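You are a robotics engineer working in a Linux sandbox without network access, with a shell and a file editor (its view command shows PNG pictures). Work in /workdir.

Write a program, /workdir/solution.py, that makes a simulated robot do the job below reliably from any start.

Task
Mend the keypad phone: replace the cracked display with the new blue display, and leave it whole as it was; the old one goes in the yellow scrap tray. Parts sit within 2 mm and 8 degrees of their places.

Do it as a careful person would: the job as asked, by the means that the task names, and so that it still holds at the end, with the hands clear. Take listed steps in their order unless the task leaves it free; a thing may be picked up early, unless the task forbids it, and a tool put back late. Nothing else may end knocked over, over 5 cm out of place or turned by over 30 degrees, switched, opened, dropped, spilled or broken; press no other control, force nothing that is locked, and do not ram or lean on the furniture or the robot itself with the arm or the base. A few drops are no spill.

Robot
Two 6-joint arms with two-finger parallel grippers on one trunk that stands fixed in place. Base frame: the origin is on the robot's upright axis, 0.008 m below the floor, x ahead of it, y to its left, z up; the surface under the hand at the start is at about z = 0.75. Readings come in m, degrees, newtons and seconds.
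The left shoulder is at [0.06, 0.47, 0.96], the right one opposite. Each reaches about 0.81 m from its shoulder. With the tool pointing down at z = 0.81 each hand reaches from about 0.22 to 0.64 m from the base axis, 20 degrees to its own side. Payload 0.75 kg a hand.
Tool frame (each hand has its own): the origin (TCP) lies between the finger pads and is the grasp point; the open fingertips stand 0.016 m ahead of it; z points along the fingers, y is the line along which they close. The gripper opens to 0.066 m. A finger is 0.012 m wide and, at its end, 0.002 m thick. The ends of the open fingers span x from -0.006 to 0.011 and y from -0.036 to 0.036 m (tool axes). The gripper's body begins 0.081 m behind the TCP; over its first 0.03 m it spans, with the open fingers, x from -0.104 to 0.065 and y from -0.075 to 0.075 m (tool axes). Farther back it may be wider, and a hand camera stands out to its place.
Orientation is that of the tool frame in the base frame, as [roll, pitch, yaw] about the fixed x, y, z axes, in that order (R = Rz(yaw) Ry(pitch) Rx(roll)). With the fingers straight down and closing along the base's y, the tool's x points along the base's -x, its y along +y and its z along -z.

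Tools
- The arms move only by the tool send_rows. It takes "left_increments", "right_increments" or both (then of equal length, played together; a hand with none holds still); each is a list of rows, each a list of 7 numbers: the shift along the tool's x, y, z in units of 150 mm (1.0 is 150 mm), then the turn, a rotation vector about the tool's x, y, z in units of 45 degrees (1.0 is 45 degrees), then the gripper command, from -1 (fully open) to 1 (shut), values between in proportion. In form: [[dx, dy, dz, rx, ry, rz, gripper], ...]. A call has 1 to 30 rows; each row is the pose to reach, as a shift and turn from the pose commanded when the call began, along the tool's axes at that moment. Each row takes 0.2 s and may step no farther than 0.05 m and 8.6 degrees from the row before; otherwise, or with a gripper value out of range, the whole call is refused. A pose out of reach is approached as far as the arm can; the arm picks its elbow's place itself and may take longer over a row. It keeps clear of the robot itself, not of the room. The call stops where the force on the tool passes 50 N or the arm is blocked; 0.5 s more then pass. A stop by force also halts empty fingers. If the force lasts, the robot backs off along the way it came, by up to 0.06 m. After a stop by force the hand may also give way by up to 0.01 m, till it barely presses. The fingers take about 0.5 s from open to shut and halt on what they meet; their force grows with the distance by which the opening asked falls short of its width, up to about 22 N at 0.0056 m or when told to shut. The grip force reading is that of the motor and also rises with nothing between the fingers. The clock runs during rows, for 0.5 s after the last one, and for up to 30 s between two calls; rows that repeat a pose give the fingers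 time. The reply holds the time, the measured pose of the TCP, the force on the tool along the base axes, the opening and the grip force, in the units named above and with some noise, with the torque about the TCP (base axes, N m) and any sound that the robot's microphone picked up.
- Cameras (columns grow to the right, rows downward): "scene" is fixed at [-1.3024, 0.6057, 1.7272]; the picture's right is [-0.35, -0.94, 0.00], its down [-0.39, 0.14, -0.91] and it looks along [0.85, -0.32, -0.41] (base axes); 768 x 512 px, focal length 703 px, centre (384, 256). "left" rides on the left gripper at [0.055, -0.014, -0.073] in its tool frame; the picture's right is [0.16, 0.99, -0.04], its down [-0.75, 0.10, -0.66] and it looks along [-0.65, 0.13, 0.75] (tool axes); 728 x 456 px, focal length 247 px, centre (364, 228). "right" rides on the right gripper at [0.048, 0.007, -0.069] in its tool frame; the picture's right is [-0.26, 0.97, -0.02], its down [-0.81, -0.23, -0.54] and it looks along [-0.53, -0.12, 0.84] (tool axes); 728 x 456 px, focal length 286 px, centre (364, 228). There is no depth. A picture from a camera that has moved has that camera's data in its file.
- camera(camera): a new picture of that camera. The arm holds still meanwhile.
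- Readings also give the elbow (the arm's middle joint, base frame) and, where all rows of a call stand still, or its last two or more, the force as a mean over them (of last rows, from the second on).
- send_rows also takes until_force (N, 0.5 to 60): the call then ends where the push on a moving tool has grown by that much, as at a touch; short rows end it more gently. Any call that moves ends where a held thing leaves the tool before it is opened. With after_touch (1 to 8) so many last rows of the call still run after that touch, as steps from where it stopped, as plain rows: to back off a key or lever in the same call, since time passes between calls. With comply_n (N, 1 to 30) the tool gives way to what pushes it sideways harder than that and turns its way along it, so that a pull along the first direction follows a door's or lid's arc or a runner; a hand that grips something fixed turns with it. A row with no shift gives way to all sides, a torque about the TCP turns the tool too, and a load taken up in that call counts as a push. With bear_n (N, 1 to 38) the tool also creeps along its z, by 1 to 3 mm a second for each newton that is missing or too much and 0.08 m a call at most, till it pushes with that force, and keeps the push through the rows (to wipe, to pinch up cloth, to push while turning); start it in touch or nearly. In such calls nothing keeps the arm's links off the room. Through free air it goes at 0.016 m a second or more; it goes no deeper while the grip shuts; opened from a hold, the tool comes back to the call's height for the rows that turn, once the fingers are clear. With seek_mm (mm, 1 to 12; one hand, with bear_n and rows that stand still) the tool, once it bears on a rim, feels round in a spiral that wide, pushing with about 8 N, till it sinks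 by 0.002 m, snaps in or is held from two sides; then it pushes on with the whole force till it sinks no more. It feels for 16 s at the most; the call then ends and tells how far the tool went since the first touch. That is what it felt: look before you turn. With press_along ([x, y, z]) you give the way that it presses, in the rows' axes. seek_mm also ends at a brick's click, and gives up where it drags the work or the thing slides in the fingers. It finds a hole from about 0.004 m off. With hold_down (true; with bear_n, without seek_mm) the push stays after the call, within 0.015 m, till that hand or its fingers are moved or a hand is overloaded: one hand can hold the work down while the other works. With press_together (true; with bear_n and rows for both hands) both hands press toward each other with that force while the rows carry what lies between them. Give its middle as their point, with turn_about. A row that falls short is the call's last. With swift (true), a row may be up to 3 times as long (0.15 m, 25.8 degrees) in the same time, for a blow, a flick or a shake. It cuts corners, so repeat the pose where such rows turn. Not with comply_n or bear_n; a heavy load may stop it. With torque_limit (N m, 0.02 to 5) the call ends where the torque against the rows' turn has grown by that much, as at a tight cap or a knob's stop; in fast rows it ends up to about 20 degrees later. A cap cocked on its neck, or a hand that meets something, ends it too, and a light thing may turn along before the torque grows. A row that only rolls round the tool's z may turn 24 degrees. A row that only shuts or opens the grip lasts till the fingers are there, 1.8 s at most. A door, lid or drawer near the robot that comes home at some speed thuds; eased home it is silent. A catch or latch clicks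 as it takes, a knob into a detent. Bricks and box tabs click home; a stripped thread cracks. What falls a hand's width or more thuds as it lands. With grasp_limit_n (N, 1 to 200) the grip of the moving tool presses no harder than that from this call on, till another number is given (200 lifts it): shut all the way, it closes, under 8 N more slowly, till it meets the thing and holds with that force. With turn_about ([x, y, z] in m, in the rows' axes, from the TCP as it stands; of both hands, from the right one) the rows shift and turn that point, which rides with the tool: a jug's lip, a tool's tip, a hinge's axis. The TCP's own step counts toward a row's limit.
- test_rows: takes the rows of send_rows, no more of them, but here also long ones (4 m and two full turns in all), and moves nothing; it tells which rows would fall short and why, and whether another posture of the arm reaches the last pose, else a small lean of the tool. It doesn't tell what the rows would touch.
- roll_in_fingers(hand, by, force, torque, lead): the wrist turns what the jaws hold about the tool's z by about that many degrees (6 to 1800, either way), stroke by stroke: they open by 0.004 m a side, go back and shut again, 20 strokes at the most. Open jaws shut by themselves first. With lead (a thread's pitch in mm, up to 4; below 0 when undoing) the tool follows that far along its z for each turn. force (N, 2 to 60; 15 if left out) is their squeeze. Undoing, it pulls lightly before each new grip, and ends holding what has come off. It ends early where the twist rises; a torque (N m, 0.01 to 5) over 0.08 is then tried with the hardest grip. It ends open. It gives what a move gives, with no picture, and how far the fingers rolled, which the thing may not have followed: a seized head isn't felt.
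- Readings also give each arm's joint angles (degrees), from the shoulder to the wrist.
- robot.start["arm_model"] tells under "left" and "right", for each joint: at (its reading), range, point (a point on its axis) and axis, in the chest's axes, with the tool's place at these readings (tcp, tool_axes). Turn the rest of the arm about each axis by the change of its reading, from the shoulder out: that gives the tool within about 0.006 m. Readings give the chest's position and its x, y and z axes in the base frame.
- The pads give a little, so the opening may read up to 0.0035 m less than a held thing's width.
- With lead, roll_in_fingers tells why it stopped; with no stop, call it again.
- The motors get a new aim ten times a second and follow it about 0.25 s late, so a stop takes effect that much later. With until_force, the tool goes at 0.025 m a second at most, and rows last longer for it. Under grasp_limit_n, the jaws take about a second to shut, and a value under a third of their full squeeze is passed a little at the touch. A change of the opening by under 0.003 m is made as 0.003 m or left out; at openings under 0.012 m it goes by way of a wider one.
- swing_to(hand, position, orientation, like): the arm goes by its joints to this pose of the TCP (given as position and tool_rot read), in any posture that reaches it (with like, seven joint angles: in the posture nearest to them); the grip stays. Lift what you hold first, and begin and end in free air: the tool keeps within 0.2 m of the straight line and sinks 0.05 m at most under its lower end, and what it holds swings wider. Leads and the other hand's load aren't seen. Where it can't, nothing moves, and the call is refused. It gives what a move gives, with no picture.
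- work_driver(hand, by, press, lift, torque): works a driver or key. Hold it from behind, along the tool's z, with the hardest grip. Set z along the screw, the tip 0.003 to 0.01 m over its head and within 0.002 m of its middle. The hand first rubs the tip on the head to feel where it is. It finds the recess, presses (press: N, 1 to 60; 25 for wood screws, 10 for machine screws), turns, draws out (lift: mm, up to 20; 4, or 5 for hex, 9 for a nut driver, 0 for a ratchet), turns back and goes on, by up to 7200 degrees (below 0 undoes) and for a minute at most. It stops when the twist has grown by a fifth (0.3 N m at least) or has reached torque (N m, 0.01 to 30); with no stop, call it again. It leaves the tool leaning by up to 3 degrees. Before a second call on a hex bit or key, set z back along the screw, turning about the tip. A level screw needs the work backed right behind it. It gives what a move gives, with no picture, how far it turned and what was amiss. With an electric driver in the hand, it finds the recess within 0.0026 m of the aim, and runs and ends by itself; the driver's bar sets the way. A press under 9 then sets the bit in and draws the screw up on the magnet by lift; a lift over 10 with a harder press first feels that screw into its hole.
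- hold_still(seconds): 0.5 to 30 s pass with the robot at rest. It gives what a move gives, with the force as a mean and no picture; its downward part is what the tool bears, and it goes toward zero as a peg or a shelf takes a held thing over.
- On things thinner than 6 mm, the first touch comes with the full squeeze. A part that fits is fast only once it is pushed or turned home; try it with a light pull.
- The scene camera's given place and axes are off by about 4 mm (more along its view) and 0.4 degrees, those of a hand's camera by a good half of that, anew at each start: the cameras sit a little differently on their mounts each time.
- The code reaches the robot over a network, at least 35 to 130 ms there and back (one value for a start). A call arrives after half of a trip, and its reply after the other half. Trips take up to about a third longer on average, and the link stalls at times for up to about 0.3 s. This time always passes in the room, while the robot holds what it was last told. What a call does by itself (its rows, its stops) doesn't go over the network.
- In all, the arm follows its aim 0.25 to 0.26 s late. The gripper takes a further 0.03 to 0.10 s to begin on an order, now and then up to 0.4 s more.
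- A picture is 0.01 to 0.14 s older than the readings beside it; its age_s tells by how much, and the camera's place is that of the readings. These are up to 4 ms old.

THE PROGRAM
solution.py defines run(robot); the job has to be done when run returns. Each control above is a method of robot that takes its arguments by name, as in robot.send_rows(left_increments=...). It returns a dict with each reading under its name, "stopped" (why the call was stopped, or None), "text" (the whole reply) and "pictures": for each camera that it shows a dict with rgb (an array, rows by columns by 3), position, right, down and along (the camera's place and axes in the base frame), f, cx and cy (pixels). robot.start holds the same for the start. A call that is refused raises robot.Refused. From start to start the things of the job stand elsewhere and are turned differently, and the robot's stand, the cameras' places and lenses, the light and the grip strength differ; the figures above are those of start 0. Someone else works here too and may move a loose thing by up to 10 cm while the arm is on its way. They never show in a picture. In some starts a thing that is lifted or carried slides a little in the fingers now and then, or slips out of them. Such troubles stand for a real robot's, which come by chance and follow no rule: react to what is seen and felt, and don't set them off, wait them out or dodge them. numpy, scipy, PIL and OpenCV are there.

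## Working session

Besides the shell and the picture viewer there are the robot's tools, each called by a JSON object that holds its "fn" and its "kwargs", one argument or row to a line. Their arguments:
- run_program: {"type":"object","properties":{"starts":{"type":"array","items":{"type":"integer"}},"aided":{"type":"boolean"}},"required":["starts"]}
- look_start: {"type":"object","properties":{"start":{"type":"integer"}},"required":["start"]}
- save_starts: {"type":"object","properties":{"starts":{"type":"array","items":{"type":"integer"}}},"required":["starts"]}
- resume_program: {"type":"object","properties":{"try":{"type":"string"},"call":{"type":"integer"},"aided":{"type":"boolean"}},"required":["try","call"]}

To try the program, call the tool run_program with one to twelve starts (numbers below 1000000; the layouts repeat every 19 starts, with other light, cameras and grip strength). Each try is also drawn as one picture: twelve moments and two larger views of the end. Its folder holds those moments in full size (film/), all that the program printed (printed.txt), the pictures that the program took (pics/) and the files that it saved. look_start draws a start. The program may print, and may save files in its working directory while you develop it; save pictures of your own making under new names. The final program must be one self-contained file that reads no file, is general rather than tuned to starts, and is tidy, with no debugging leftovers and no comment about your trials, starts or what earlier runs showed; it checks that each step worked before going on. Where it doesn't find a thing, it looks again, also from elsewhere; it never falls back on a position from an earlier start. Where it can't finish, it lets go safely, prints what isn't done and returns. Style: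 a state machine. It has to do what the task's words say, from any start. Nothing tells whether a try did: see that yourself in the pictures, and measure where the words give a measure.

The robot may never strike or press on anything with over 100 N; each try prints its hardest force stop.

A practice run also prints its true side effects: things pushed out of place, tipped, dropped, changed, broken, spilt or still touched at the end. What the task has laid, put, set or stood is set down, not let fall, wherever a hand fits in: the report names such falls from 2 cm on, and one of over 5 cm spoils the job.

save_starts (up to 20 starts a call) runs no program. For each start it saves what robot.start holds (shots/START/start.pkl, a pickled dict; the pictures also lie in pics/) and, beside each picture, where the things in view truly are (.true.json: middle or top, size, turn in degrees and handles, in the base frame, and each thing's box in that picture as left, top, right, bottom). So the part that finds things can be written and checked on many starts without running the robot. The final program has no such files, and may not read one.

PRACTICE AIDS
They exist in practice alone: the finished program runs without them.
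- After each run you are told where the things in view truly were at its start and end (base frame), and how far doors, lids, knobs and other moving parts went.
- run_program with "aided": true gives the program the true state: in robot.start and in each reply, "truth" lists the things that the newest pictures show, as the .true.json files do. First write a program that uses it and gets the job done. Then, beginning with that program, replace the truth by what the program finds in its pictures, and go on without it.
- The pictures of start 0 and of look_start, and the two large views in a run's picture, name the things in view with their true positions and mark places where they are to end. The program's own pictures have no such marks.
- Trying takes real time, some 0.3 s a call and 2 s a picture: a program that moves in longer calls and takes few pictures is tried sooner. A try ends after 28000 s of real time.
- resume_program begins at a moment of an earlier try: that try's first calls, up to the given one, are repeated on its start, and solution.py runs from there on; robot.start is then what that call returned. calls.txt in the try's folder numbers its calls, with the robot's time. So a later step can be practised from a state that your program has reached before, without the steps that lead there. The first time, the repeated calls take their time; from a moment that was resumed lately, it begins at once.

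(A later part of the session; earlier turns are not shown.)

```bash
cd /workdir; ls; ls dev runs shots
```

```text
dev
pics
runs
shots
solution.py
start0
tmp
dev:
base0.py
cal0.py
crop.py
ctl0.py
hack0.py
kin0.py
lib.py
mont.py
t1.py
t10.py
t11.py
t2.py
t3.py
t4.py
t5.py
t6.py
t7.py
t8.py
t9.py

runs:
002_start0
003_start0
003_start6
004_start0
004_start1
005_start0
005_start1
006_start0
007_start0
008_start0
008_start1
009_start0
010_start0
011_start0

shots:
0
1
10
11
12
13
14
15
16
17
18
2
3
4
5
6
7
8
9
```

```bash
cd /workdir/dev; for f in base0.py kin0.py hack0.py lib.py mont.py crop.py; do echo "=== $f"; cat $f; done
```

```text
=== base0.py
import numpy as np, pickle, json
from scipy.spatial.transform import Rotation as Rot
np.set_printoptions(precision=4, suppress=True, linewidth=200)
DOWN = np.array([[-1.,0,0],[0,1,0],[0,0,-1]])
def rz(d): return Rot.from_euler('z', d, degrees=True).as_matrix()
def ry(d): return Rot.from_euler('y', d, degrees=True).as_matrix()
def rx(d): return Rot.from_euler('x', d, degrees=True).as_matrix()
LOG=[]
class Arm:
    def __init__(s, robot, name):
        s.r=robot; s.n=name; s.take(robot.start); s.cp=s.p.copy(); s.cR=s.R.copy(); s.g=-1.
    def take(s, rep):
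        s.rep=rep
        s.p=np.array(rep[s.n+'_position']); s.R=Rot.from_euler('xyz',rep[s.n+'_tool_rot'],degrees=True).as_matrix()
        s.F=np.array(rep[s.n+'_contact_force']); s.w=rep[s.n+'_grip_width']; s.ff=rep[s.n+'_finger_force']
    def rows(s,p,R,g,step,hold):
        d=s.cR.T@(np.array(p)-s.cp); rv=Rot.from_matrix(s.cR.T@R).as_rotvec(degrees=True)
        n=int(max(1,np.ceil(np.linalg.norm(d)/step),np.ceil(np.linalg.norm(rv)/8)))
        n=min(n,30-hold)
        rows=[list(d*k/n/0.15)+list(rv*k/n/45)+[g] for k in range(1,n+1)]
        return rows+[rows[-1]]*hold
    def move(s,p=None,R=None,g=None,step=0.04,hold=0,quiet=False,**kw):
        if p is None: p=s.cp
        if R is None: R=s.cR
        if g is None: g=s.g
        rows=s.rows(p,R,g,step,hold)
        rep=s.r.send_rows(**{s.n+'_increments':[[float(x) for x in r] for r in rows]},**kw)
        s.take(rep); s.cp=np.array(p,float); s.cR=R; s.g=g
        if not quiet:
            print(s.n,'t',rep['time_s'],'cmd',s.cp,'err mm',(s.p-s.cp)*1000,'rot',Rot.from_matrix(s.R@R.T).as_rotvec(degrees=True).round(1),'F',s.F,'w',s.w,s.ff,rep['stopped'], list(rep.get('pictures',{})))
        return rep
    def snap(s,tag=''):
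        rep=s.r.camera(camera=s.n); LOG.append((tag,s.n,rep,{k:v for k,v in s.rep.items() if k!="pictures"},s.cp,s.cR)); return rep
def dump():
    pickle.dump(LOG,open('log.pkl','wb'))
def truth(rep):
    return {t['name']:t for t in rep['truth']}
=== kin0.py
JN=[0,1,3,4,5,6]
class Kin:
    def __init__(s,m,chest):
        s.A=np.array(m['axis'])[JN]; s.A/=np.linalg.norm(s.A,axis=1)[:,None]; s.P=np.array(m['point'])[JN]+chest
        s.q0=np.radians(m['at'])[JN]; s.t=np.array(m['tcp'])+chest; s.R=Rot.from_matrix(np.array(m['tool_axes']).T).as_matrix()
    def fk(s,q):
        Q=Rot.from_rotvec(s.A*(q-s.q0)[:,None]).as_matrix(); R=np.eye(3); t=np.zeros(3); A=[];P=[]
        for j in range(6):
            A.append(R@s.A[j]); P.append(R@s.P[j]+t); t=t+R@(s.P[j]-Q[j]@s.P[j]); R=R@Q[j]
        return R@s.t+t,R@s.R,np.array(A),np.array(P)
    def jac(s,q):
        p,R,A,P=s.fk(q); return np.vstack([np.cross(A,p-P).T,A.T])
    def ik(s,p,R,q):
        q=q.copy()
        for i in range(30):
            a,b,A,P=s.fk(q); e=np.r_[p-a,Rot.from_matrix(R@b.T).as_rotvec()]
            if np.abs(e).max()<1e-8: break
            d=np.linalg.solve(np.vstack([np.cross(A,a-P).T,A.T]),e); q+=d*min(1,0.3/np.abs(d).max())
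        return q
=== hack0.py
OFF=np.radians([0.5379,-0.2269,0.3133,0.1291,-1.5119,-0.0435]); TIP=np.array([0.003,0,0.0151])
MODEL={'at': [40.63, 7.05, 0.0, 82.93, -0.02, 91.02, 40.43], 'point': [[0.06, -0.47, -0.048], [0.06, -0.47, 0.0], [0.06, -0.47, 0.0], [0.1328, -0.4075, 0.2904], [0.2846, -0.2773, 0.2905], [0.3604, -0.2122, 0.2905], [0.3591, -0.2134, 0.1858]], 'axis': [[0.0, 0.0, 1.0], [-0.6512, 0.7589, 0.0], [0.0, 0.0, 0.0], [-0.6512, 0.7589, 0.0], [0.7589, 0.6512, 0.0003], [-0.6512, 0.7589, -0.0003], [-0.013, -0.0116, -0.9998]], 'tcp': [0.3579, -0.2145, 0.0908], 'tool_axes': [[-0.9999, -0.0027, 0.0123], [-0.0029, 0.9999, -0.0115], [-0.0122, -0.0116, -0.9999]]}
K=Kin(MODEL,[0,0,0.96])
def qnow(H): return K.ik(H.p,H.R,np.radians(H.rep[H.n+'_joint angles'])[JN])
def tip(H):
    p,R,_,_=K.fk(qnow(H)+OFF); return p+R@TIP
def toread(H,t,R):
    p,R,_,_=K.fk(K.ik(np.array(t)-R@TIP,R,qnow(H))-OFF); return p,R
def go(H,t,R,**kw): return H.move(*toread(H,t,R),quiet=True,**kw)
def gw(w): return 1-2*w/0.066
def down(H,t,R,h=0.012,n=3):
    t=np.array(t); p,Rr=toread(H,t+[0,0,h],R); c=np.array([0,0,-0.004])
    for k in range(n):
        H.move(p+c+[0.004,-0.004,0.018],Rr,quiet=True); H.move(p+c,Rr,step=0.005,quiet=True); print('  hover err',((H.p-p)*1000).round(1))
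        if np.linalg.norm((H.p-p)[:2])<0.0005: break
        c+=p-H.p
    for k in range(6):
        dz=t[2]-tip(H)[2]
        if dz>-0.0003 or H.F[2]>7: break
        H.move(H.cp+[0,0,max(dz,-0.004)],step=0.002,quiet=True)
    print('  at',((tip(H)-t)*1000).round(1),H.F)
def show(rep,names=None):
    for t in rep['truth']:
        if any(k in t['name'] for k in names or ['display','cover','keypad','ear','speak']): print('   ',t['name'],t['centre'],t['size'],t['yaw'],t['tilt'],t['foot_top_z'])
def extra(rep): return [ v for k,v in rep.items() if k=='heard' or (k=='stopped' and v) or 'seek' in k or 'felt' in k]
def path(H,qs,**kw):
    rows=[]
    for q in qs:
        p,R=K.fk(q)[:2] if len(q)==6 else q; rows.append([float(x) for x in np.r_[H.cR.T@(p-H.cp)/0.15,Rot.from_matrix(H.cR.T@R).as_rotvec(degrees=True)/45,H.g]])
    H.take(H.r.send_rows(**{H.n+'_increments':rows},**kw)); H.cp=p; H.cR=R; return H.rep
def hover(H,t,R,n=6,tol=0.0005):
    t=np.array(t); p,Rr=toread(H,t,R); d=np.radians([0.8,-2.5,-1.2,1,1.5,1.5])
    if not hasattr(H,'c'): H.c=np.array([-0.001,0,-0.003,0,0,0]); H.k=0
    for k in range(n):
        q=K.ik(p+H.c[:3],Rot.from_rotvec(H.c[3:]).as_matrix()@Rr,qnow(H)); path(H,[q+d*x for x in [1,1]+[j/8 for j in range(7,-1,-1)]])
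        e=np.r_[p-H.p,Rot.from_matrix(Rr@H.R.T).as_rotvec()]; H.k+=1; H.c+=e*max(0.4,1/H.k)
        if np.linalg.norm(e[:2])<tol: break
    print('  hover',k+1,((tip(H)-t)*1000).round(1))
def press(H,ref,F=6,step=0.0015):
    for k in range(25):
        rep=H.move(H.cp-[0,0,step],quiet=True)
        if extra(rep): print('    ',((tip(H)-ref)*1000).round(1),H.F,extra(rep))
        if H.F[2]>F: break
    print('  press',((tip(H)-ref)*1000).round(1),H.F)
def wiggle(H,ref,r,n=12):
    c=H.cp.copy(); rep=path(H,[(c+r*np.array([np.cos(a),np.sin(a),0]),H.cR) for a in np.arange(n+1)*2*np.pi/n]+[(c,H.cR)])
    print('  wiggle',r,((tip(H)-ref)*1000).round(1),H.F,extra(rep))
STIFF=np.array([150,280,250,100,150,30.])
def push(H,ref,Fs):
    for F in Fs:
        q=qnow(H); rep=path(H,[q+K.jac(q)[:3].T@np.array(F)/STIFF]*2); print('  push',F,((tip(H)-ref)*1000).round(1),H.F,rep['right_torque'],extra(rep))
=== lib.py
import pickle, numpy as np, cv2
from scipy.spatial.transform import Rotation as Rot
from scipy.optimize import least_squares
np.set_printoptions(precision=4, suppress=True, linewidth=200)
def rz(d): return Rot.from_euler('z', d, degrees=True).as_matrix()
class Cam:
    def __init__(s,p):
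        s.R=Rot.from_matrix(np.stack([p['right'],p['down'],p['along']],1)).as_matrix(); s.p=np.array(p['position'],float); s.f=p['f']; s.c=np.array([p['cx'],p['cy']])-0.5; s.rgb=p['rgb']
    def proj(s,X,R=None,p=None):
        R=s.R if R is None else R; p=s.p if p is None else p
        d=(np.asarray(X)-p)@R
        return s.c+s.f*d[...,:2]/np.maximum(d[...,2:],1e-3)
    def ray(s,uv,R=None):
        R=s.R if R is None else R
        uv=np.asarray(uv,float); return np.concatenate([(uv-s.c)/s.f,np.ones(uv.shape[:-1]+(1,))],-1)@R.T
    def hit(s,uv,z,R=None,p=None):
        p=s.p if p is None else p
        r=s.ray(uv,R); return p+r*((z-p[2])/r[...,2:])
    def ortho(s,o,Rw,w,h,res,R=None,p=None):
        # picture: x of Rw to the right, y of Rw up
        u=(np.arange(int(w/res))+0.5)*res-w/2; v=h/2-(np.arange(int(h/res))+0.5)*res
        U,V=np.meshgrid(u,v); X=o+U[...,None]*Rw[:,0]+V[...,None]*Rw[:,1]
        m=s.proj(X,R,p).astype(np.float32)
        return cv2.remap(s.rgb,m[...,0],m[...,1],cv2.INTER_CUBIC),X
def save(fn,ims,cols):
    ims=list(ims)
    while len(ims)%cols: ims.append(np.zeros_like(ims[0]))
    cv2.imwrite(fn,np.vstack([np.hstack(ims[i:i+cols]) for i in range(0,len(ims),cols)])[...,::-1])
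=== mont.py
import sys
from PIL import Image, ImageDraw
# usage: mont.py out cols scale files...
out=sys.argv[1]; cols=int(sys.argv[2]); sc=float(sys.argv[3]); fs=sys.argv[4:]
W,H=int(728*sc),int(456*sc)
M=Image.new('RGB',(W*cols,H*((len(fs)+cols-1)//cols)))
for i,f in enumerate(fs):
    im=Image.open(f).convert('RGB')
    if 'scene' not in f and 'film' not in f: im=im.rotate(180)
    im=im.resize((W,H),Image.LANCZOS); ImageDraw.Draw(im).text((3,3),'/'.join(f.split('/')[-3::2]),fill=(255,255,0))
    M.paste(im,(W*(i%cols),H*(i//cols)))
M.save(out)
=== crop.py
import sys, numpy as np, cv2
# crop.py out cols k w h file x y ...  (x,y = centre in the 180-rotated picture)
out=sys.argv[1]; cols=int(sys.argv[2]); k=float(sys.argv[3]); w=int(sys.argv[4]); h=int(sys.argv[5]); a=sys.argv[6:]; ims=[]
for f,x,y in zip(a[::3],a[1::3],a[2::3]):
    im=cv2.imread(f)[::-1,::-1]; x=int(np.clip(int(x)-w//2,0,728-w)); y=int(np.clip(int(y)-h//2,0,456-h))
    ims.append(cv2.resize((255*(im[y:y+h,x:x+w]/255.)**0.75).astype(np.uint8),None,fx=k,fy=k,interpolation=cv2.INTER_CUBIC))
while len(ims)%cols: ims.append(ims[0]*0)
cv2.imwrite(out,np.vstack([np.hstack(ims[i:i+cols]) for i in range(0,len(ims),cols)]))
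```

```bash
cd /workdir/dev; for f in t10.py t9.py cal0.py; do echo "=== $f"; cat $f; done; echo; cat ../solution.py | tail -30
```

```text
=== t10.py
from lib import *
exec(open('dev/t4.py').read().split('for key,d')[0].split('\n',1)[1])
key=('003_start0','right'); d=D[key]; V=d['V']
for v in V: v['A'],v['P'],tcp=chain(d['model'],v['q'])
def pose(v,dq,mt):
    R=v['Rr']@Rot.from_rotvec(np.radians(mt[:3])).as_matrix(); p=v['pr']+v['Rr']@np.array([4.3,-1.8,4.1])*1e-3
    Qs=Rot.from_rotvec(v['A']*np.radians(dq)[:,None]).as_matrix()
    for j in range(5,-1,-1): R=Qs[j]@R; p=Qs[j]@(p-v['P'][j])+v['P'][j]
    return R,p
def f(x):
    W=d['W']+x[:60].reshape(-1,3)*1e-3; r=[]
    for v,e in zip(V,x[69:].reshape(-1,6)):
        R,p=pose(v,x[60:66]+e,x[66:69]); ks=list(v['obs']); c=(W[ks]-p)@R
        r.append((v['c']+v['f']*c[:,:2]/c[:,2:]-np.array([v['obs'][i] for i in ks])).ravel()/0.1)
    ax=W[0]+W[1]-W[2]-W[3]
    return np.concatenate(r+[x[60:66]/2,x[66:69]/0.25,x[69:]/0.07,(W[:4].mean(0)-d['o'])[:2]/0.0005,[(W[4:19,2].mean()-d['o'][2]+0.001)/0.001,ax@d['Rw'][:,0]/0.001],(W[:4,2]-W[:4,2].mean())/0.0002])
so=least_squares(f,np.zeros(69+6*len(V))); x=so.x; W=d['W']+x[:60].reshape(-1,3)*1e-3
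print(x[60:69],(((W-d['o'])@d['Rw'])*1000).round(1).tolist())
=== t9.py
from lib import *
from scipy.ndimage import map_coordinates
def model(m,w):
    xa,xb,ya,za,t,dxa,dya,dxc,dyc=m; X=[];N=[]
    for sg in(1,-1):
        A=np.array([xa,w/2+ya,za]); B=np.array([xb,w/2+ya,za]); C=B+[0,t,0]
        for a,b,lo,hi,n in [(A+np.array([dxa,dya,-1])*0.02,A,0,0.9,10),(A,B,0.15,0.85,8),(C,C+np.array([dxc,dyc,-1])*0.02,0.1,1,10)]:
            u=np.linspace(lo,hi,n)[:,None]; X.append((a+u*(b-a))*[1,sg,1]); N.append(np.tile((b-a)*[1,sg,1]*sg,(n,1)))
    return np.vstack(X),np.vstack(N)
V=[]
def add(g,pic,r,hand):
    C=Cam(pic); R=Rot.from_euler('xyz',r[hand+'_tool_rot'],degrees=True).as_matrix(); p=np.array(r[hand+'_position'])
    C.p=R.T@(C.p-p); C.R=R.T@C.R; V.append(dict(g=g,C=C,w=r[hand+'_grip_width'],im=cv2.GaussianBlur(C.rgb[...,1].astype(np.float32),(0,0),0.7)))
g=0
for run in ['003_start6','003_start0']:
    L=pickle.load(open(f'runs/{run}/log.pkl','rb'))
    for hand in ['left','right']:
        for e in [e for e in L if e[0]=='grip' and e[1]==hand][:3]: add(g,e[2]['pictures'][hand],e[3],hand)
        g+=1
for s in range(19):
    d=pickle.load(open(f'shots/{s}/start.pkl','rb'))
    for hand in ['left','right']: add(g,d['pictures'][hand],d,hand); g+=1
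m=np.array([-0.003,0.007,0,0.016,0.001,-0.3,0.05,0.2,0.4]); off=np.zeros((g,6))
def pr(v,X,o): return v['C'].proj(X,v['C'].R@Rot.from_rotvec(o[3:]).as_matrix(),v['C'].p+o[:3])
def geo(v,o):
    X,T=model(m,v['w']); u=pr(v,X,o); t=pr(v,X+T*0.01,o)-u; t/=np.linalg.norm(t,axis=1)[:,None]; return u,np.c_[-t[:,1],t[:,0]]*SG
def samp(v,u): return map_coordinates(v['im'],[u[...,1],u[...,0]],order=1,mode='nearest')
SG=1; u,n=geo(V[3],off[1]); SG=np.sign((samp(V[3],u+6*n)-samp(V[3],u-6*n)).sum()); print('SG',SG)
G=np.stack(np.meshgrid(np.arange(-8,8.1,1),np.arange(-8,8.1,1),np.arange(-12,12.1,3)),-1).reshape(-1,3)*1e-3
def init():
  for k in range(g):
    v=[v for v in V if v['g']==k][0]; u,n=geo(v,np.zeros(6)); X,_=model(m,v['w']); O=G@v['C'].R.T
    U=v['C'].proj(X[None]-O[:,None]); a=samp(v,U+2.5*n); b=samp(v,U-2.5*n); sc=np.clip((a-b)/(a+b+10),-0.1,0.3).mean(1); off[k]=0; off[k,:3]=O[sc.argmax()]
for it,rg in enumerate([5,3,3,3,2,2]):
    if it in(0,3): init()
    for v in V:
        u,n=geo(v,off[v['g']]); s=np.arange(-rg-1,rg+1.01,0.25); P=samp(v,u[:,None]+s[None,:,None]*n[:,None]); d=P[:,4:]-P[:,:-4]; s=s[2:-2]
        wgt=np.maximum(d-0.6*d.max(1,keepdims=True),0)+1e-9; v['u']=u+n*((wgt*s).sum(1)/wgt.sum(1))[:,None]; v['n']=n; v['ok']=d.max(1)>8
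    def f(x):
        o=x[9:].reshape(-1,6)*1e-3
        r=np.concatenate([((pr(v,model(x[:9]*1e-3,v['w'])[0],o[v['g']])-v['u'])*v['n']).sum(1)*v['ok']/0.5 for v in V])
        return np.r_[r,o[:,:3].ravel()/0.004,o[:,3:].ravel()/0.004]
    so=least_squares(f,np.r_[m,off.ravel()]*1e3,loss='soft_l1',max_nfev=12,x_scale='jac'); m=so.x[:9]*1e-3; off=so.x[9:].reshape(-1,6)*1e-3
    print(so.x[:9].round(2),np.median(np.abs(so.fun[:-6*g]))*0.5)
r=so.fun[:-6*g].reshape(len(V),-1)*0.5
print([round(float(np.sqrt(np.mean(x**2))),2) for x in r]); print(np.median(r,0).round(2))
print(off[:4]*1000); oc=np.array([[v for v in V if v['g']==k][0]['C'].R.T@off[k,:3] for k in range(g)])*1000; print(oc[:4],oc.std(0),np.abs(oc).max(0),off.mean(0)*1000, np.degrees(off[:,3:].std(0)))
ims=[]
for v in V[:12:2]+V[19:23:3]:
    u,n=geo(v,off[v['g']]); k=3; c=u.mean(0).astype(int); x0,y0=c[0]-125,c[1]-50
    im=cv2.resize((255*(v['C'].rgb[y0:y0+100,x0:x0+250]/255.)**0.6).astype(np.uint8),None,fx=k,fy=k,interpolation=cv2.INTER_CUBIC)
    for q in u: cv2.circle(im,tuple(((q-[x0,y0]+0.5)*k).astype(int).tolist()),1,(255,0,0),-1)
    ims.append(im[::-1,::-1])
save('tmp/m0.png',ims[:6],2)
=== cal0.py
from lib import *
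exec(open('dev/kin0.py').read()); exec(open('dev/hack0.py').read())
def calcam(e):
    C=Cam(e[2]['pictures']['right']); q=np.radians(e[3]['right_joint angles'])[JN]
    p,R,_,_=K.fk(q); p2,R2,_,_=K.fk(q+OFF); Q=R2@R.T
    C.p=Q@(C.p+C.R@np.array([4.3,-1.8,4.1])*1e-3-p)+p2; C.R=Q@C.R@Rot.from_rotvec(np.radians([-0.04,-0.33,0.66])).as_matrix(); return C
def gridded(C,o,Rw,w,h,res,gam=0.7):
    im,X=C.ortho(np.array(o),Rw,w,h,res); im=(255*(im/255.)**gam).astype(np.uint8)
    for k in range(-20,21):
        x=int(im.shape[1]/2+k*0.005/res); y=int(im.shape[0]/2-k*0.005/res)
        cv2.line(im,(x,0),(x,8),(255,255,0)); cv2.line(im,(0,y),(8,y),(255,255,0))
        if k%2==0: cv2.putText(im,str(5*k),(x-8,20),0,0.35,(255,255,0)); cv2.putText(im,str(5*k),(10,y+4),0,0.35,(255,255,0))
    return im

        p,R=K.fk(q)[:2] if len(q)==6 else q; rows.append([float(x) for x in np.r_[H.cR.T@(p-H.cp)/0.15,Rot.from_matrix(H.cR.T@R).as_rotvec(degrees=True)/45,H.g]])
    H.take(H.r.send_rows(**{H.n+'_increments':rows},**kw)); H.cp=p; H.cR=R; return H.rep
def hover(H,t,R,n=6,tol=0.0005):
    t=np.array(t); p,Rr=toread(H,t,R); d=np.radians([0.8,-2.5,-1.2,1,1.5,1.5])
    if not hasattr(H,'c'): H.c=np.array([-0.001,0,-0.003,0,0,0]); H.k=0
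    for k in range(n):
        q=K.ik(p+H.c[:3],Rot.from_rotvec(H.c[3:]).as_matrix()@Rr,qnow(H)); path(H,[q+d*x for x in [1,1]+[j/8 for j in range(7,-1,-1)]])
        e=np.r_[p-H.p,Rot.from_matrix(Rr@H.R.T).as_rotvec()]; H.k+=1; H.c+=e*max(0.4,1/H.k)
        if np.linalg.norm(e[:2])<tol: break
    print('  hover',k+1,((tip(H)-t)*1000).round(1))
def press(H,ref,F=6,step=0.0015):
    for k in range(25):
        rep=H.move(H.cp-[0,0,step],quiet=True)
        if extra(rep): print('    ',((tip(H)-ref)*1000).round(1),H.F,extra(rep))
        if H.F[2]>F: break
    print('  press',((tip(H)-ref)*1000).round(1),H.F)
def wiggle(H,ref,r,n=12):
    c=H.cp.copy(); rep=path(H,[(c+r*np.array([np.cos(a),np.sin(a),0]),H.cR) for a in np.arange(n+1)*2*np.pi/n]+[(c,H.cR)])
    print('  wiggle',r,((tip(H)-ref)*1000).round(1),H.F,extra(rep))
STIFF=np.array([150,280,250,100,150,30.])
def push(H,ref,Fs):
    for F in Fs:
        q=qnow(H); rep=path(H,[q+K.jac(q)[:3].T@np.array(F)/STIFF]*2); print('  push',F,((tip(H)-ref)*1000).round(1),H.F,rep['right_torque'],extra(rep))
def run(robot):
    H=Arm(robot,'right'); H.g=gw(0.03)
    R=rz(2)@DOWN; seat=np.array([0.381,-0.0587,0.781])
    go(H,seat+[0,0,0.03],R); hover(H,seat+[0,0,0.008],R,n=3); press(H,seat)
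    push(H,seat,[(0,0,-f) for f in range(10,46,5)]); show(H.snap(),['cover','body'])
    push(H,seat,[(0,0,-20),(5,0,-20),(-5,0,-20),(0,5,-20),(0,-5,-20),(0,0,-20),(0,0,-10),(0,0,-5),(0,0,0),(0,0,2),(0,0,4),(0,0,6),(0,0,8),(0,0,8)])
    go(H,seat+[0,0,0.04],R,step=0.005); show(H.snap(),['cover','body'])
```

```bash
cd /workdir; python dev/mont.py tmp/m0.png 3 0.8 start0/pics/000_scene.png start0/pics/000_left.png start0/pics/000_right.png shots/1/pics/000_scene.png shots/1/pics/000_left.png shots/1/pics/000_right.png shots/4/pics/000_scene.png shots/4/pics/000_left.png shots/4/pics/000_right.png; ls runs/003_start0/pics | head -100 | tr '\n' ' '; ls runs/006_start0/pics runs/007_start0/pics | grep png | tr '\n' ' '
```

```text
000_left.json 000_left.png 000_right.json 000_right.png 000_scene.json 000_scene.png 006_right.json 006_right.png 008_right.json 008_right.png 010_right.json 010_right.png 012_right.json 012_right.png 015_right.json 015_right.png 017_right.json 017_right.png 019_right.json 019_right.png 021_right.json 021_right.png 024_right.json 024_right.png 026_right.json 026_right.png 028_right.json 028_right.png 031_right.json 031_right.png 033_right.json 033_right.png 035_right.json 035_right.png 038_right.json 038_right.png 040_right.json 040_right.png 042_right.json 042_right.png 045_right.json 045_right.png 048_right.json 048_right.png 050_right.json 050_right.png 053_right.json 053_right.png 055_right.json 055_right.png 057_right.json 057_right.png 059_right.json 059_right.png 062_right.json 062_right.png 068_left.json 068_left.png 070_left.json 070_left.png 072_left.json 072_left.png 075_left.json 075_left.png 077_left.json 077_left.png 079_left.json 079_left.png 081_left.json 081_left.png 083_left.json 083_left.png 086_left.json 086_left.png 088_left.json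 088_left.png 090_left.json 090_left.png 093_left.json 093_left.png 095_left.json 095_left.png 097_left.json 097_left.png 100_left.json 100_left.png 102_left.json 102_left.png 104_left.json 104_left.png 107_left.json 107_left.png 110_left.json 110_left.png 112_left.json 112_left.png 115_left.json 115_left.png 117_left.json 117_left.png 000_left.png 000_right.png 000_scene.png 014_right.png 016_right.png 028_right.png 038_right.png 042_right.png 044_right.png 046_right.png 049_right.png 051_right.png 054_right.png 056_right.png 069_right.png 072_right.png 083_right.png 093_right.png 097_right.png 100_right.png 113_right.png 115_right.png 126_right.png 136_right.png 140_right.png 143_right.png 156_right.png 159_right.png 169_right.png 179_right.png 183_right.png 185_right.png 
```

View /workdir/tmp/m0.png

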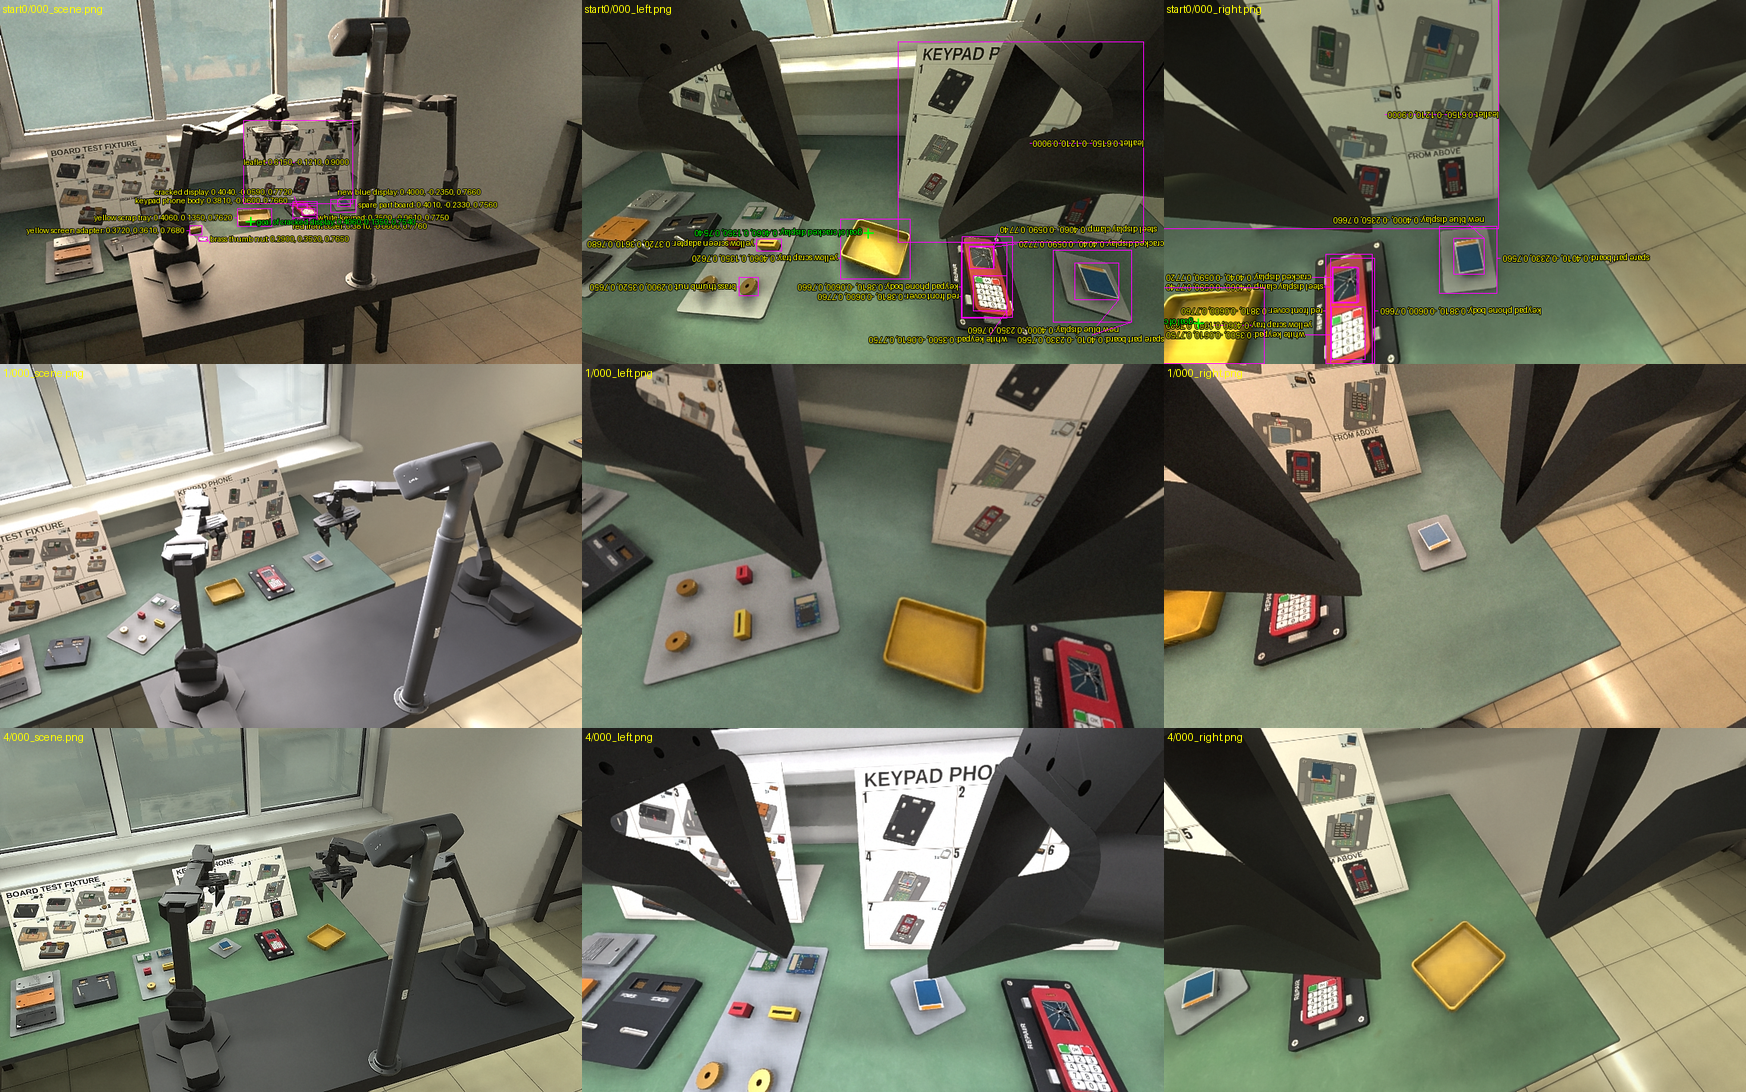

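```bash
cd /workdir; P=runs/006_start0/pics; Q=runs/007_start0/pics; python dev/mont.py tmp/m0.png 3 0.9 $P/014_right.png $P/016_right.png $P/028_right.png $P/042_right.png $P/044_right.png $P/049_right.png $Q/069_right.png $Q/083_right.png $Q/097_right.png $Q/113_right.png $Q/126_right.png $Q/140_right.png $Q/156_right.png $Q/169_right.png $Q/185_right.png; cat dev/t3.py dev/t4.py | head -90
```

```text
from lib import *
import sys
def load(run,hand):
    L=pickle.load(open(f'runs/{run}/log.pkl','rb'))
    T={t['name']:t for t in L[0][2]['truth']}; c=T['red front cover']
    o=np.array(c['centre']); o[2]=c['foot_top_z'][1]
    return L,[e for e in L if e[0]=='cal' and e[1]==hand],o,rz(c['yaw']),c['size'][1]/0.126,T
def gray(im): return cv2.cvtColor(im,cv2.COLOR_RGB2GRAY).astype(np.float32)
def green(C,o,Rw):
    im,X=C.ortho(o,Rw,0.125,0.2,0.0005); im=im.astype(float)
    m=(im[...,1]-np.maximum(im[...,0],im[...,2]))/(im.sum(2)+30); m=cv2.GaussianBlur(m,(0,0),5)
    y,x=np.unravel_index(m.argmax(),m.shape); return X[y,x],m.max()
L,E,o,Rw,s,T=load('003_start0','right')
C0=Cam(E[12][2]['pictures']['right']); im,X=C0.ortho(o,Rw,0.125,0.2,0.0005)
px=[(54,80),(210,75),(57,348),(216,346)]+[(119+27*i+0.3*j,y) for j,y in enumerate([223,245,262,280,298]) for i in range(3)]+[(54,215)]
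P0=np.array([X[int(y),int(x)] for x,y in px]); uv0=C0.proj(P0)
hz=np.array([-0.02]*4+[-0.001]*15+[-0.02])
P0=np.array([C0.hit(u,o[2]+h) for u,h in zip(uv0,hz)])
res=0.00025
TP=[gray(C0.ortho(p,Rw,0.011,0.011 if i!=19 else 0.03,res)[0]) for i,p in enumerate(P0)]
M=(P0-P0[:4].mean(0))@Rw; M[:,2]=hz
out={}
for run,hand in [('003_start0','right'),('003_start0','left'),('003_start6','right'),('003_start6','left')]:
    L,E,o,Rw,s,T=load(run,hand)
    W=o+(M*s)@Rw.T
    V=[]
    for e in E:
        C=Cam(e[2]['pictures'][hand]); g,sc=green(C,o,Rw)
        if sc<0.12: continue
        V.append(dict(e=e,C=C,R=C.R.copy(),p=C.p+(W[4]-g)*[1,1,0]))
    for it,sr in enumerate([0.005,0.003,0.0015,0.001]):
        for v in V:
            C=v['C']; obs={}
            for i,w in enumerate(W):
                t=TP[i]
                a,X=C.ortho(w,Rw,(t.shape[1]*res+2*sr)*s+1e-9,(t.shape[0]*res+2*sr)*s+1e-9,res*s,v['R'],v['p'])
                if (a.sum(2)==0).mean()>0.03: continue
                r=cv2.matchTemplate(gray(a),t,cv2.TM_CCOEFF_NORMED); y,x=np.unravel_index(r.argmax(),r.shape)
                if r.max()<(0.6 if it==0 else 0.72) or not(0<x<r.shape[1]-1 and 0<y<r.shape[0]-1): continue
                dx=0.5*(r[y,x-1]-r[y,x+1])/(r[y,x-1]-2*r[y,x]+r[y,x+1]); dy=0.5*(r[y-1,x]-r[y+1,x])/(r[y-1,x]-2*r[y,x]+r[y+1,x])
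                q=w+Rw[:,0]*(x+dx-(r.shape[1]-1)/2)*res*s-Rw[:,1]*(y+dy-(r.shape[0]-1)/2)*res*s
                obs[i]=C.proj(q,v['R'],v['p'])
            v['obs']=obs
        V=[v for v in V if len(v['obs'])>=7 and sum(i<4 for i in v['obs'])>=(2 if it else 0)]
        def un(x): return W+x[:60].reshape(-1,3)*1e-3,[(Rot.from_rotvec(y[:3]*0.01).as_matrix()@v['R'],v['p']+y[3:]*1e-3) for v,y in zip(V,x[60:].reshape(-1,6))]
        def f(x):
            w,ps=un(x); r=[x[:60]*(2 if it==0 else 0.05)]
            for v,(R,p) in zip(V,ps):
                k=list(v['obs']); r.append((v['C'].proj(w[k],R,p)-np.array([v['obs'][i] for i in k])).ravel())
            r.append(x[60:]*0.01)
            return np.concatenate(r)
        so=least_squares(f,np.zeros(60+6*len(V)),loss='soft_l1',f_scale=0.5,max_nfev=30)
        W,ps=un(so.x)
        for v,(R,p) in zip(V,ps): v['R']=R; v['p']=p
    print(run,hand,len(V),'rms',np.sqrt(np.mean(so.fun[60:-6*len(V)]**2)))
    out[run,hand]=dict(W=W,o=o,Rw=Rw,s=s,model=L[0][2]['arm_model'][hand],V=[dict(q=v['e'][3][hand+'_joint angles'],rep=v['e'][3],Rr=v['C'].R,pr=v['C'].p,R=v['R'],p=v['p'],obs=v['obs'],f=v['C'].f,c=v['C'].c) for v in V])
    if run=='003_start0' and hand=='right':
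        for v in V: print(len(v['obs']),v['e'][3][hand+'_joint angles'],Rot.from_matrix(v['R']@v['C'].R.T).as_rotvec(degrees=True).round(2),((v['p']-v['C'].p)*1000).round(1))
pickle.dump(out,open('tmp/ba.pkl','wb'))
from lib import *
D=pickle.load(open('tmp/ba.pkl','rb'))
J=[0,1,3,4,5,6]
def chain(m,q):
    R=np.eye(3); t=np.zeros(3); A=[];P=[]
    for j in J:
        a=np.array(m['axis'][j]); a/=np.linalg.norm(a); p=np.array(m['point'][j])+[0,0,0.96]
        A.append(R@a); P.append(R@p+t)
        Q=Rot.from_rotvec(a*np.radians(q[j]-m['at'][j])).as_matrix()
        t=t+R@(p-Q@p); R=R@Q
    return np.array(A),np.array(P),R@(np.array(m['tcp'])+[0,0,0.96])+t
def grav(A,P,tcp,cam):
    ms=[(1,0.79,P[1]+0.74*(P[2]-P[1])),(2,0.32,(P[2]+P[3])/2),(3,0.41,(P[3]+P[4])/2),(4,0.115,(P[4]+P[5])/2),(5,0.6,P[5]+0.1*(tcp-P[5])),(5,0.2,cam)]
    return np.array([sum(m*np.cross(c-P[j],[0,0,-9.81])@A[j] for k,m,c in ms if k>=j) for j in range(6)])
for key,d in D.items():
    V=d['V']
    if len(V)<8: continue
    for v in V:
        v['A'],v['P'],tcp=chain(d['model'],v['q']); v['g']=grav(v['A'],v['P'],tcp,v['pr']); v['fk']=tcp-v['rep'][key[1]+'_position']
    print(key,'fk err',np.abs([v['fk'] for v in V]).max(0)*1000)
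    print(np.min([v['g'] for v in V],0),np.max([v['g'] for v in V],0))
    def pose(v,dq,mt):
        R=v['Rr']@Rot.from_rotvec(np.radians(mt[:3])).as_matrix(); p=v['pr']+v['Rr']@mt[3:]*1e-3
        for j in range(5,-1,-1):
            Q=Rot.from_rotvec(v['A'][j]*np.radians(dq[j])).as_matrix(); R=Q@R; p=Q@(p-v['P'][j])+v['P'][j]
        return R,p
    for mode in ['off','grav','free']:
        def f(x):
            W=d['W']+x[:60].reshape(-1,3)*1e-3; off=x[60:66]; mt=x[66:72]; k=x[72:78]; fr=x[79:].reshape(-1,6) if mode=='free' else np.zeros((len(V),6))
            r=[]
            for v,e in zip(V,fr):
```

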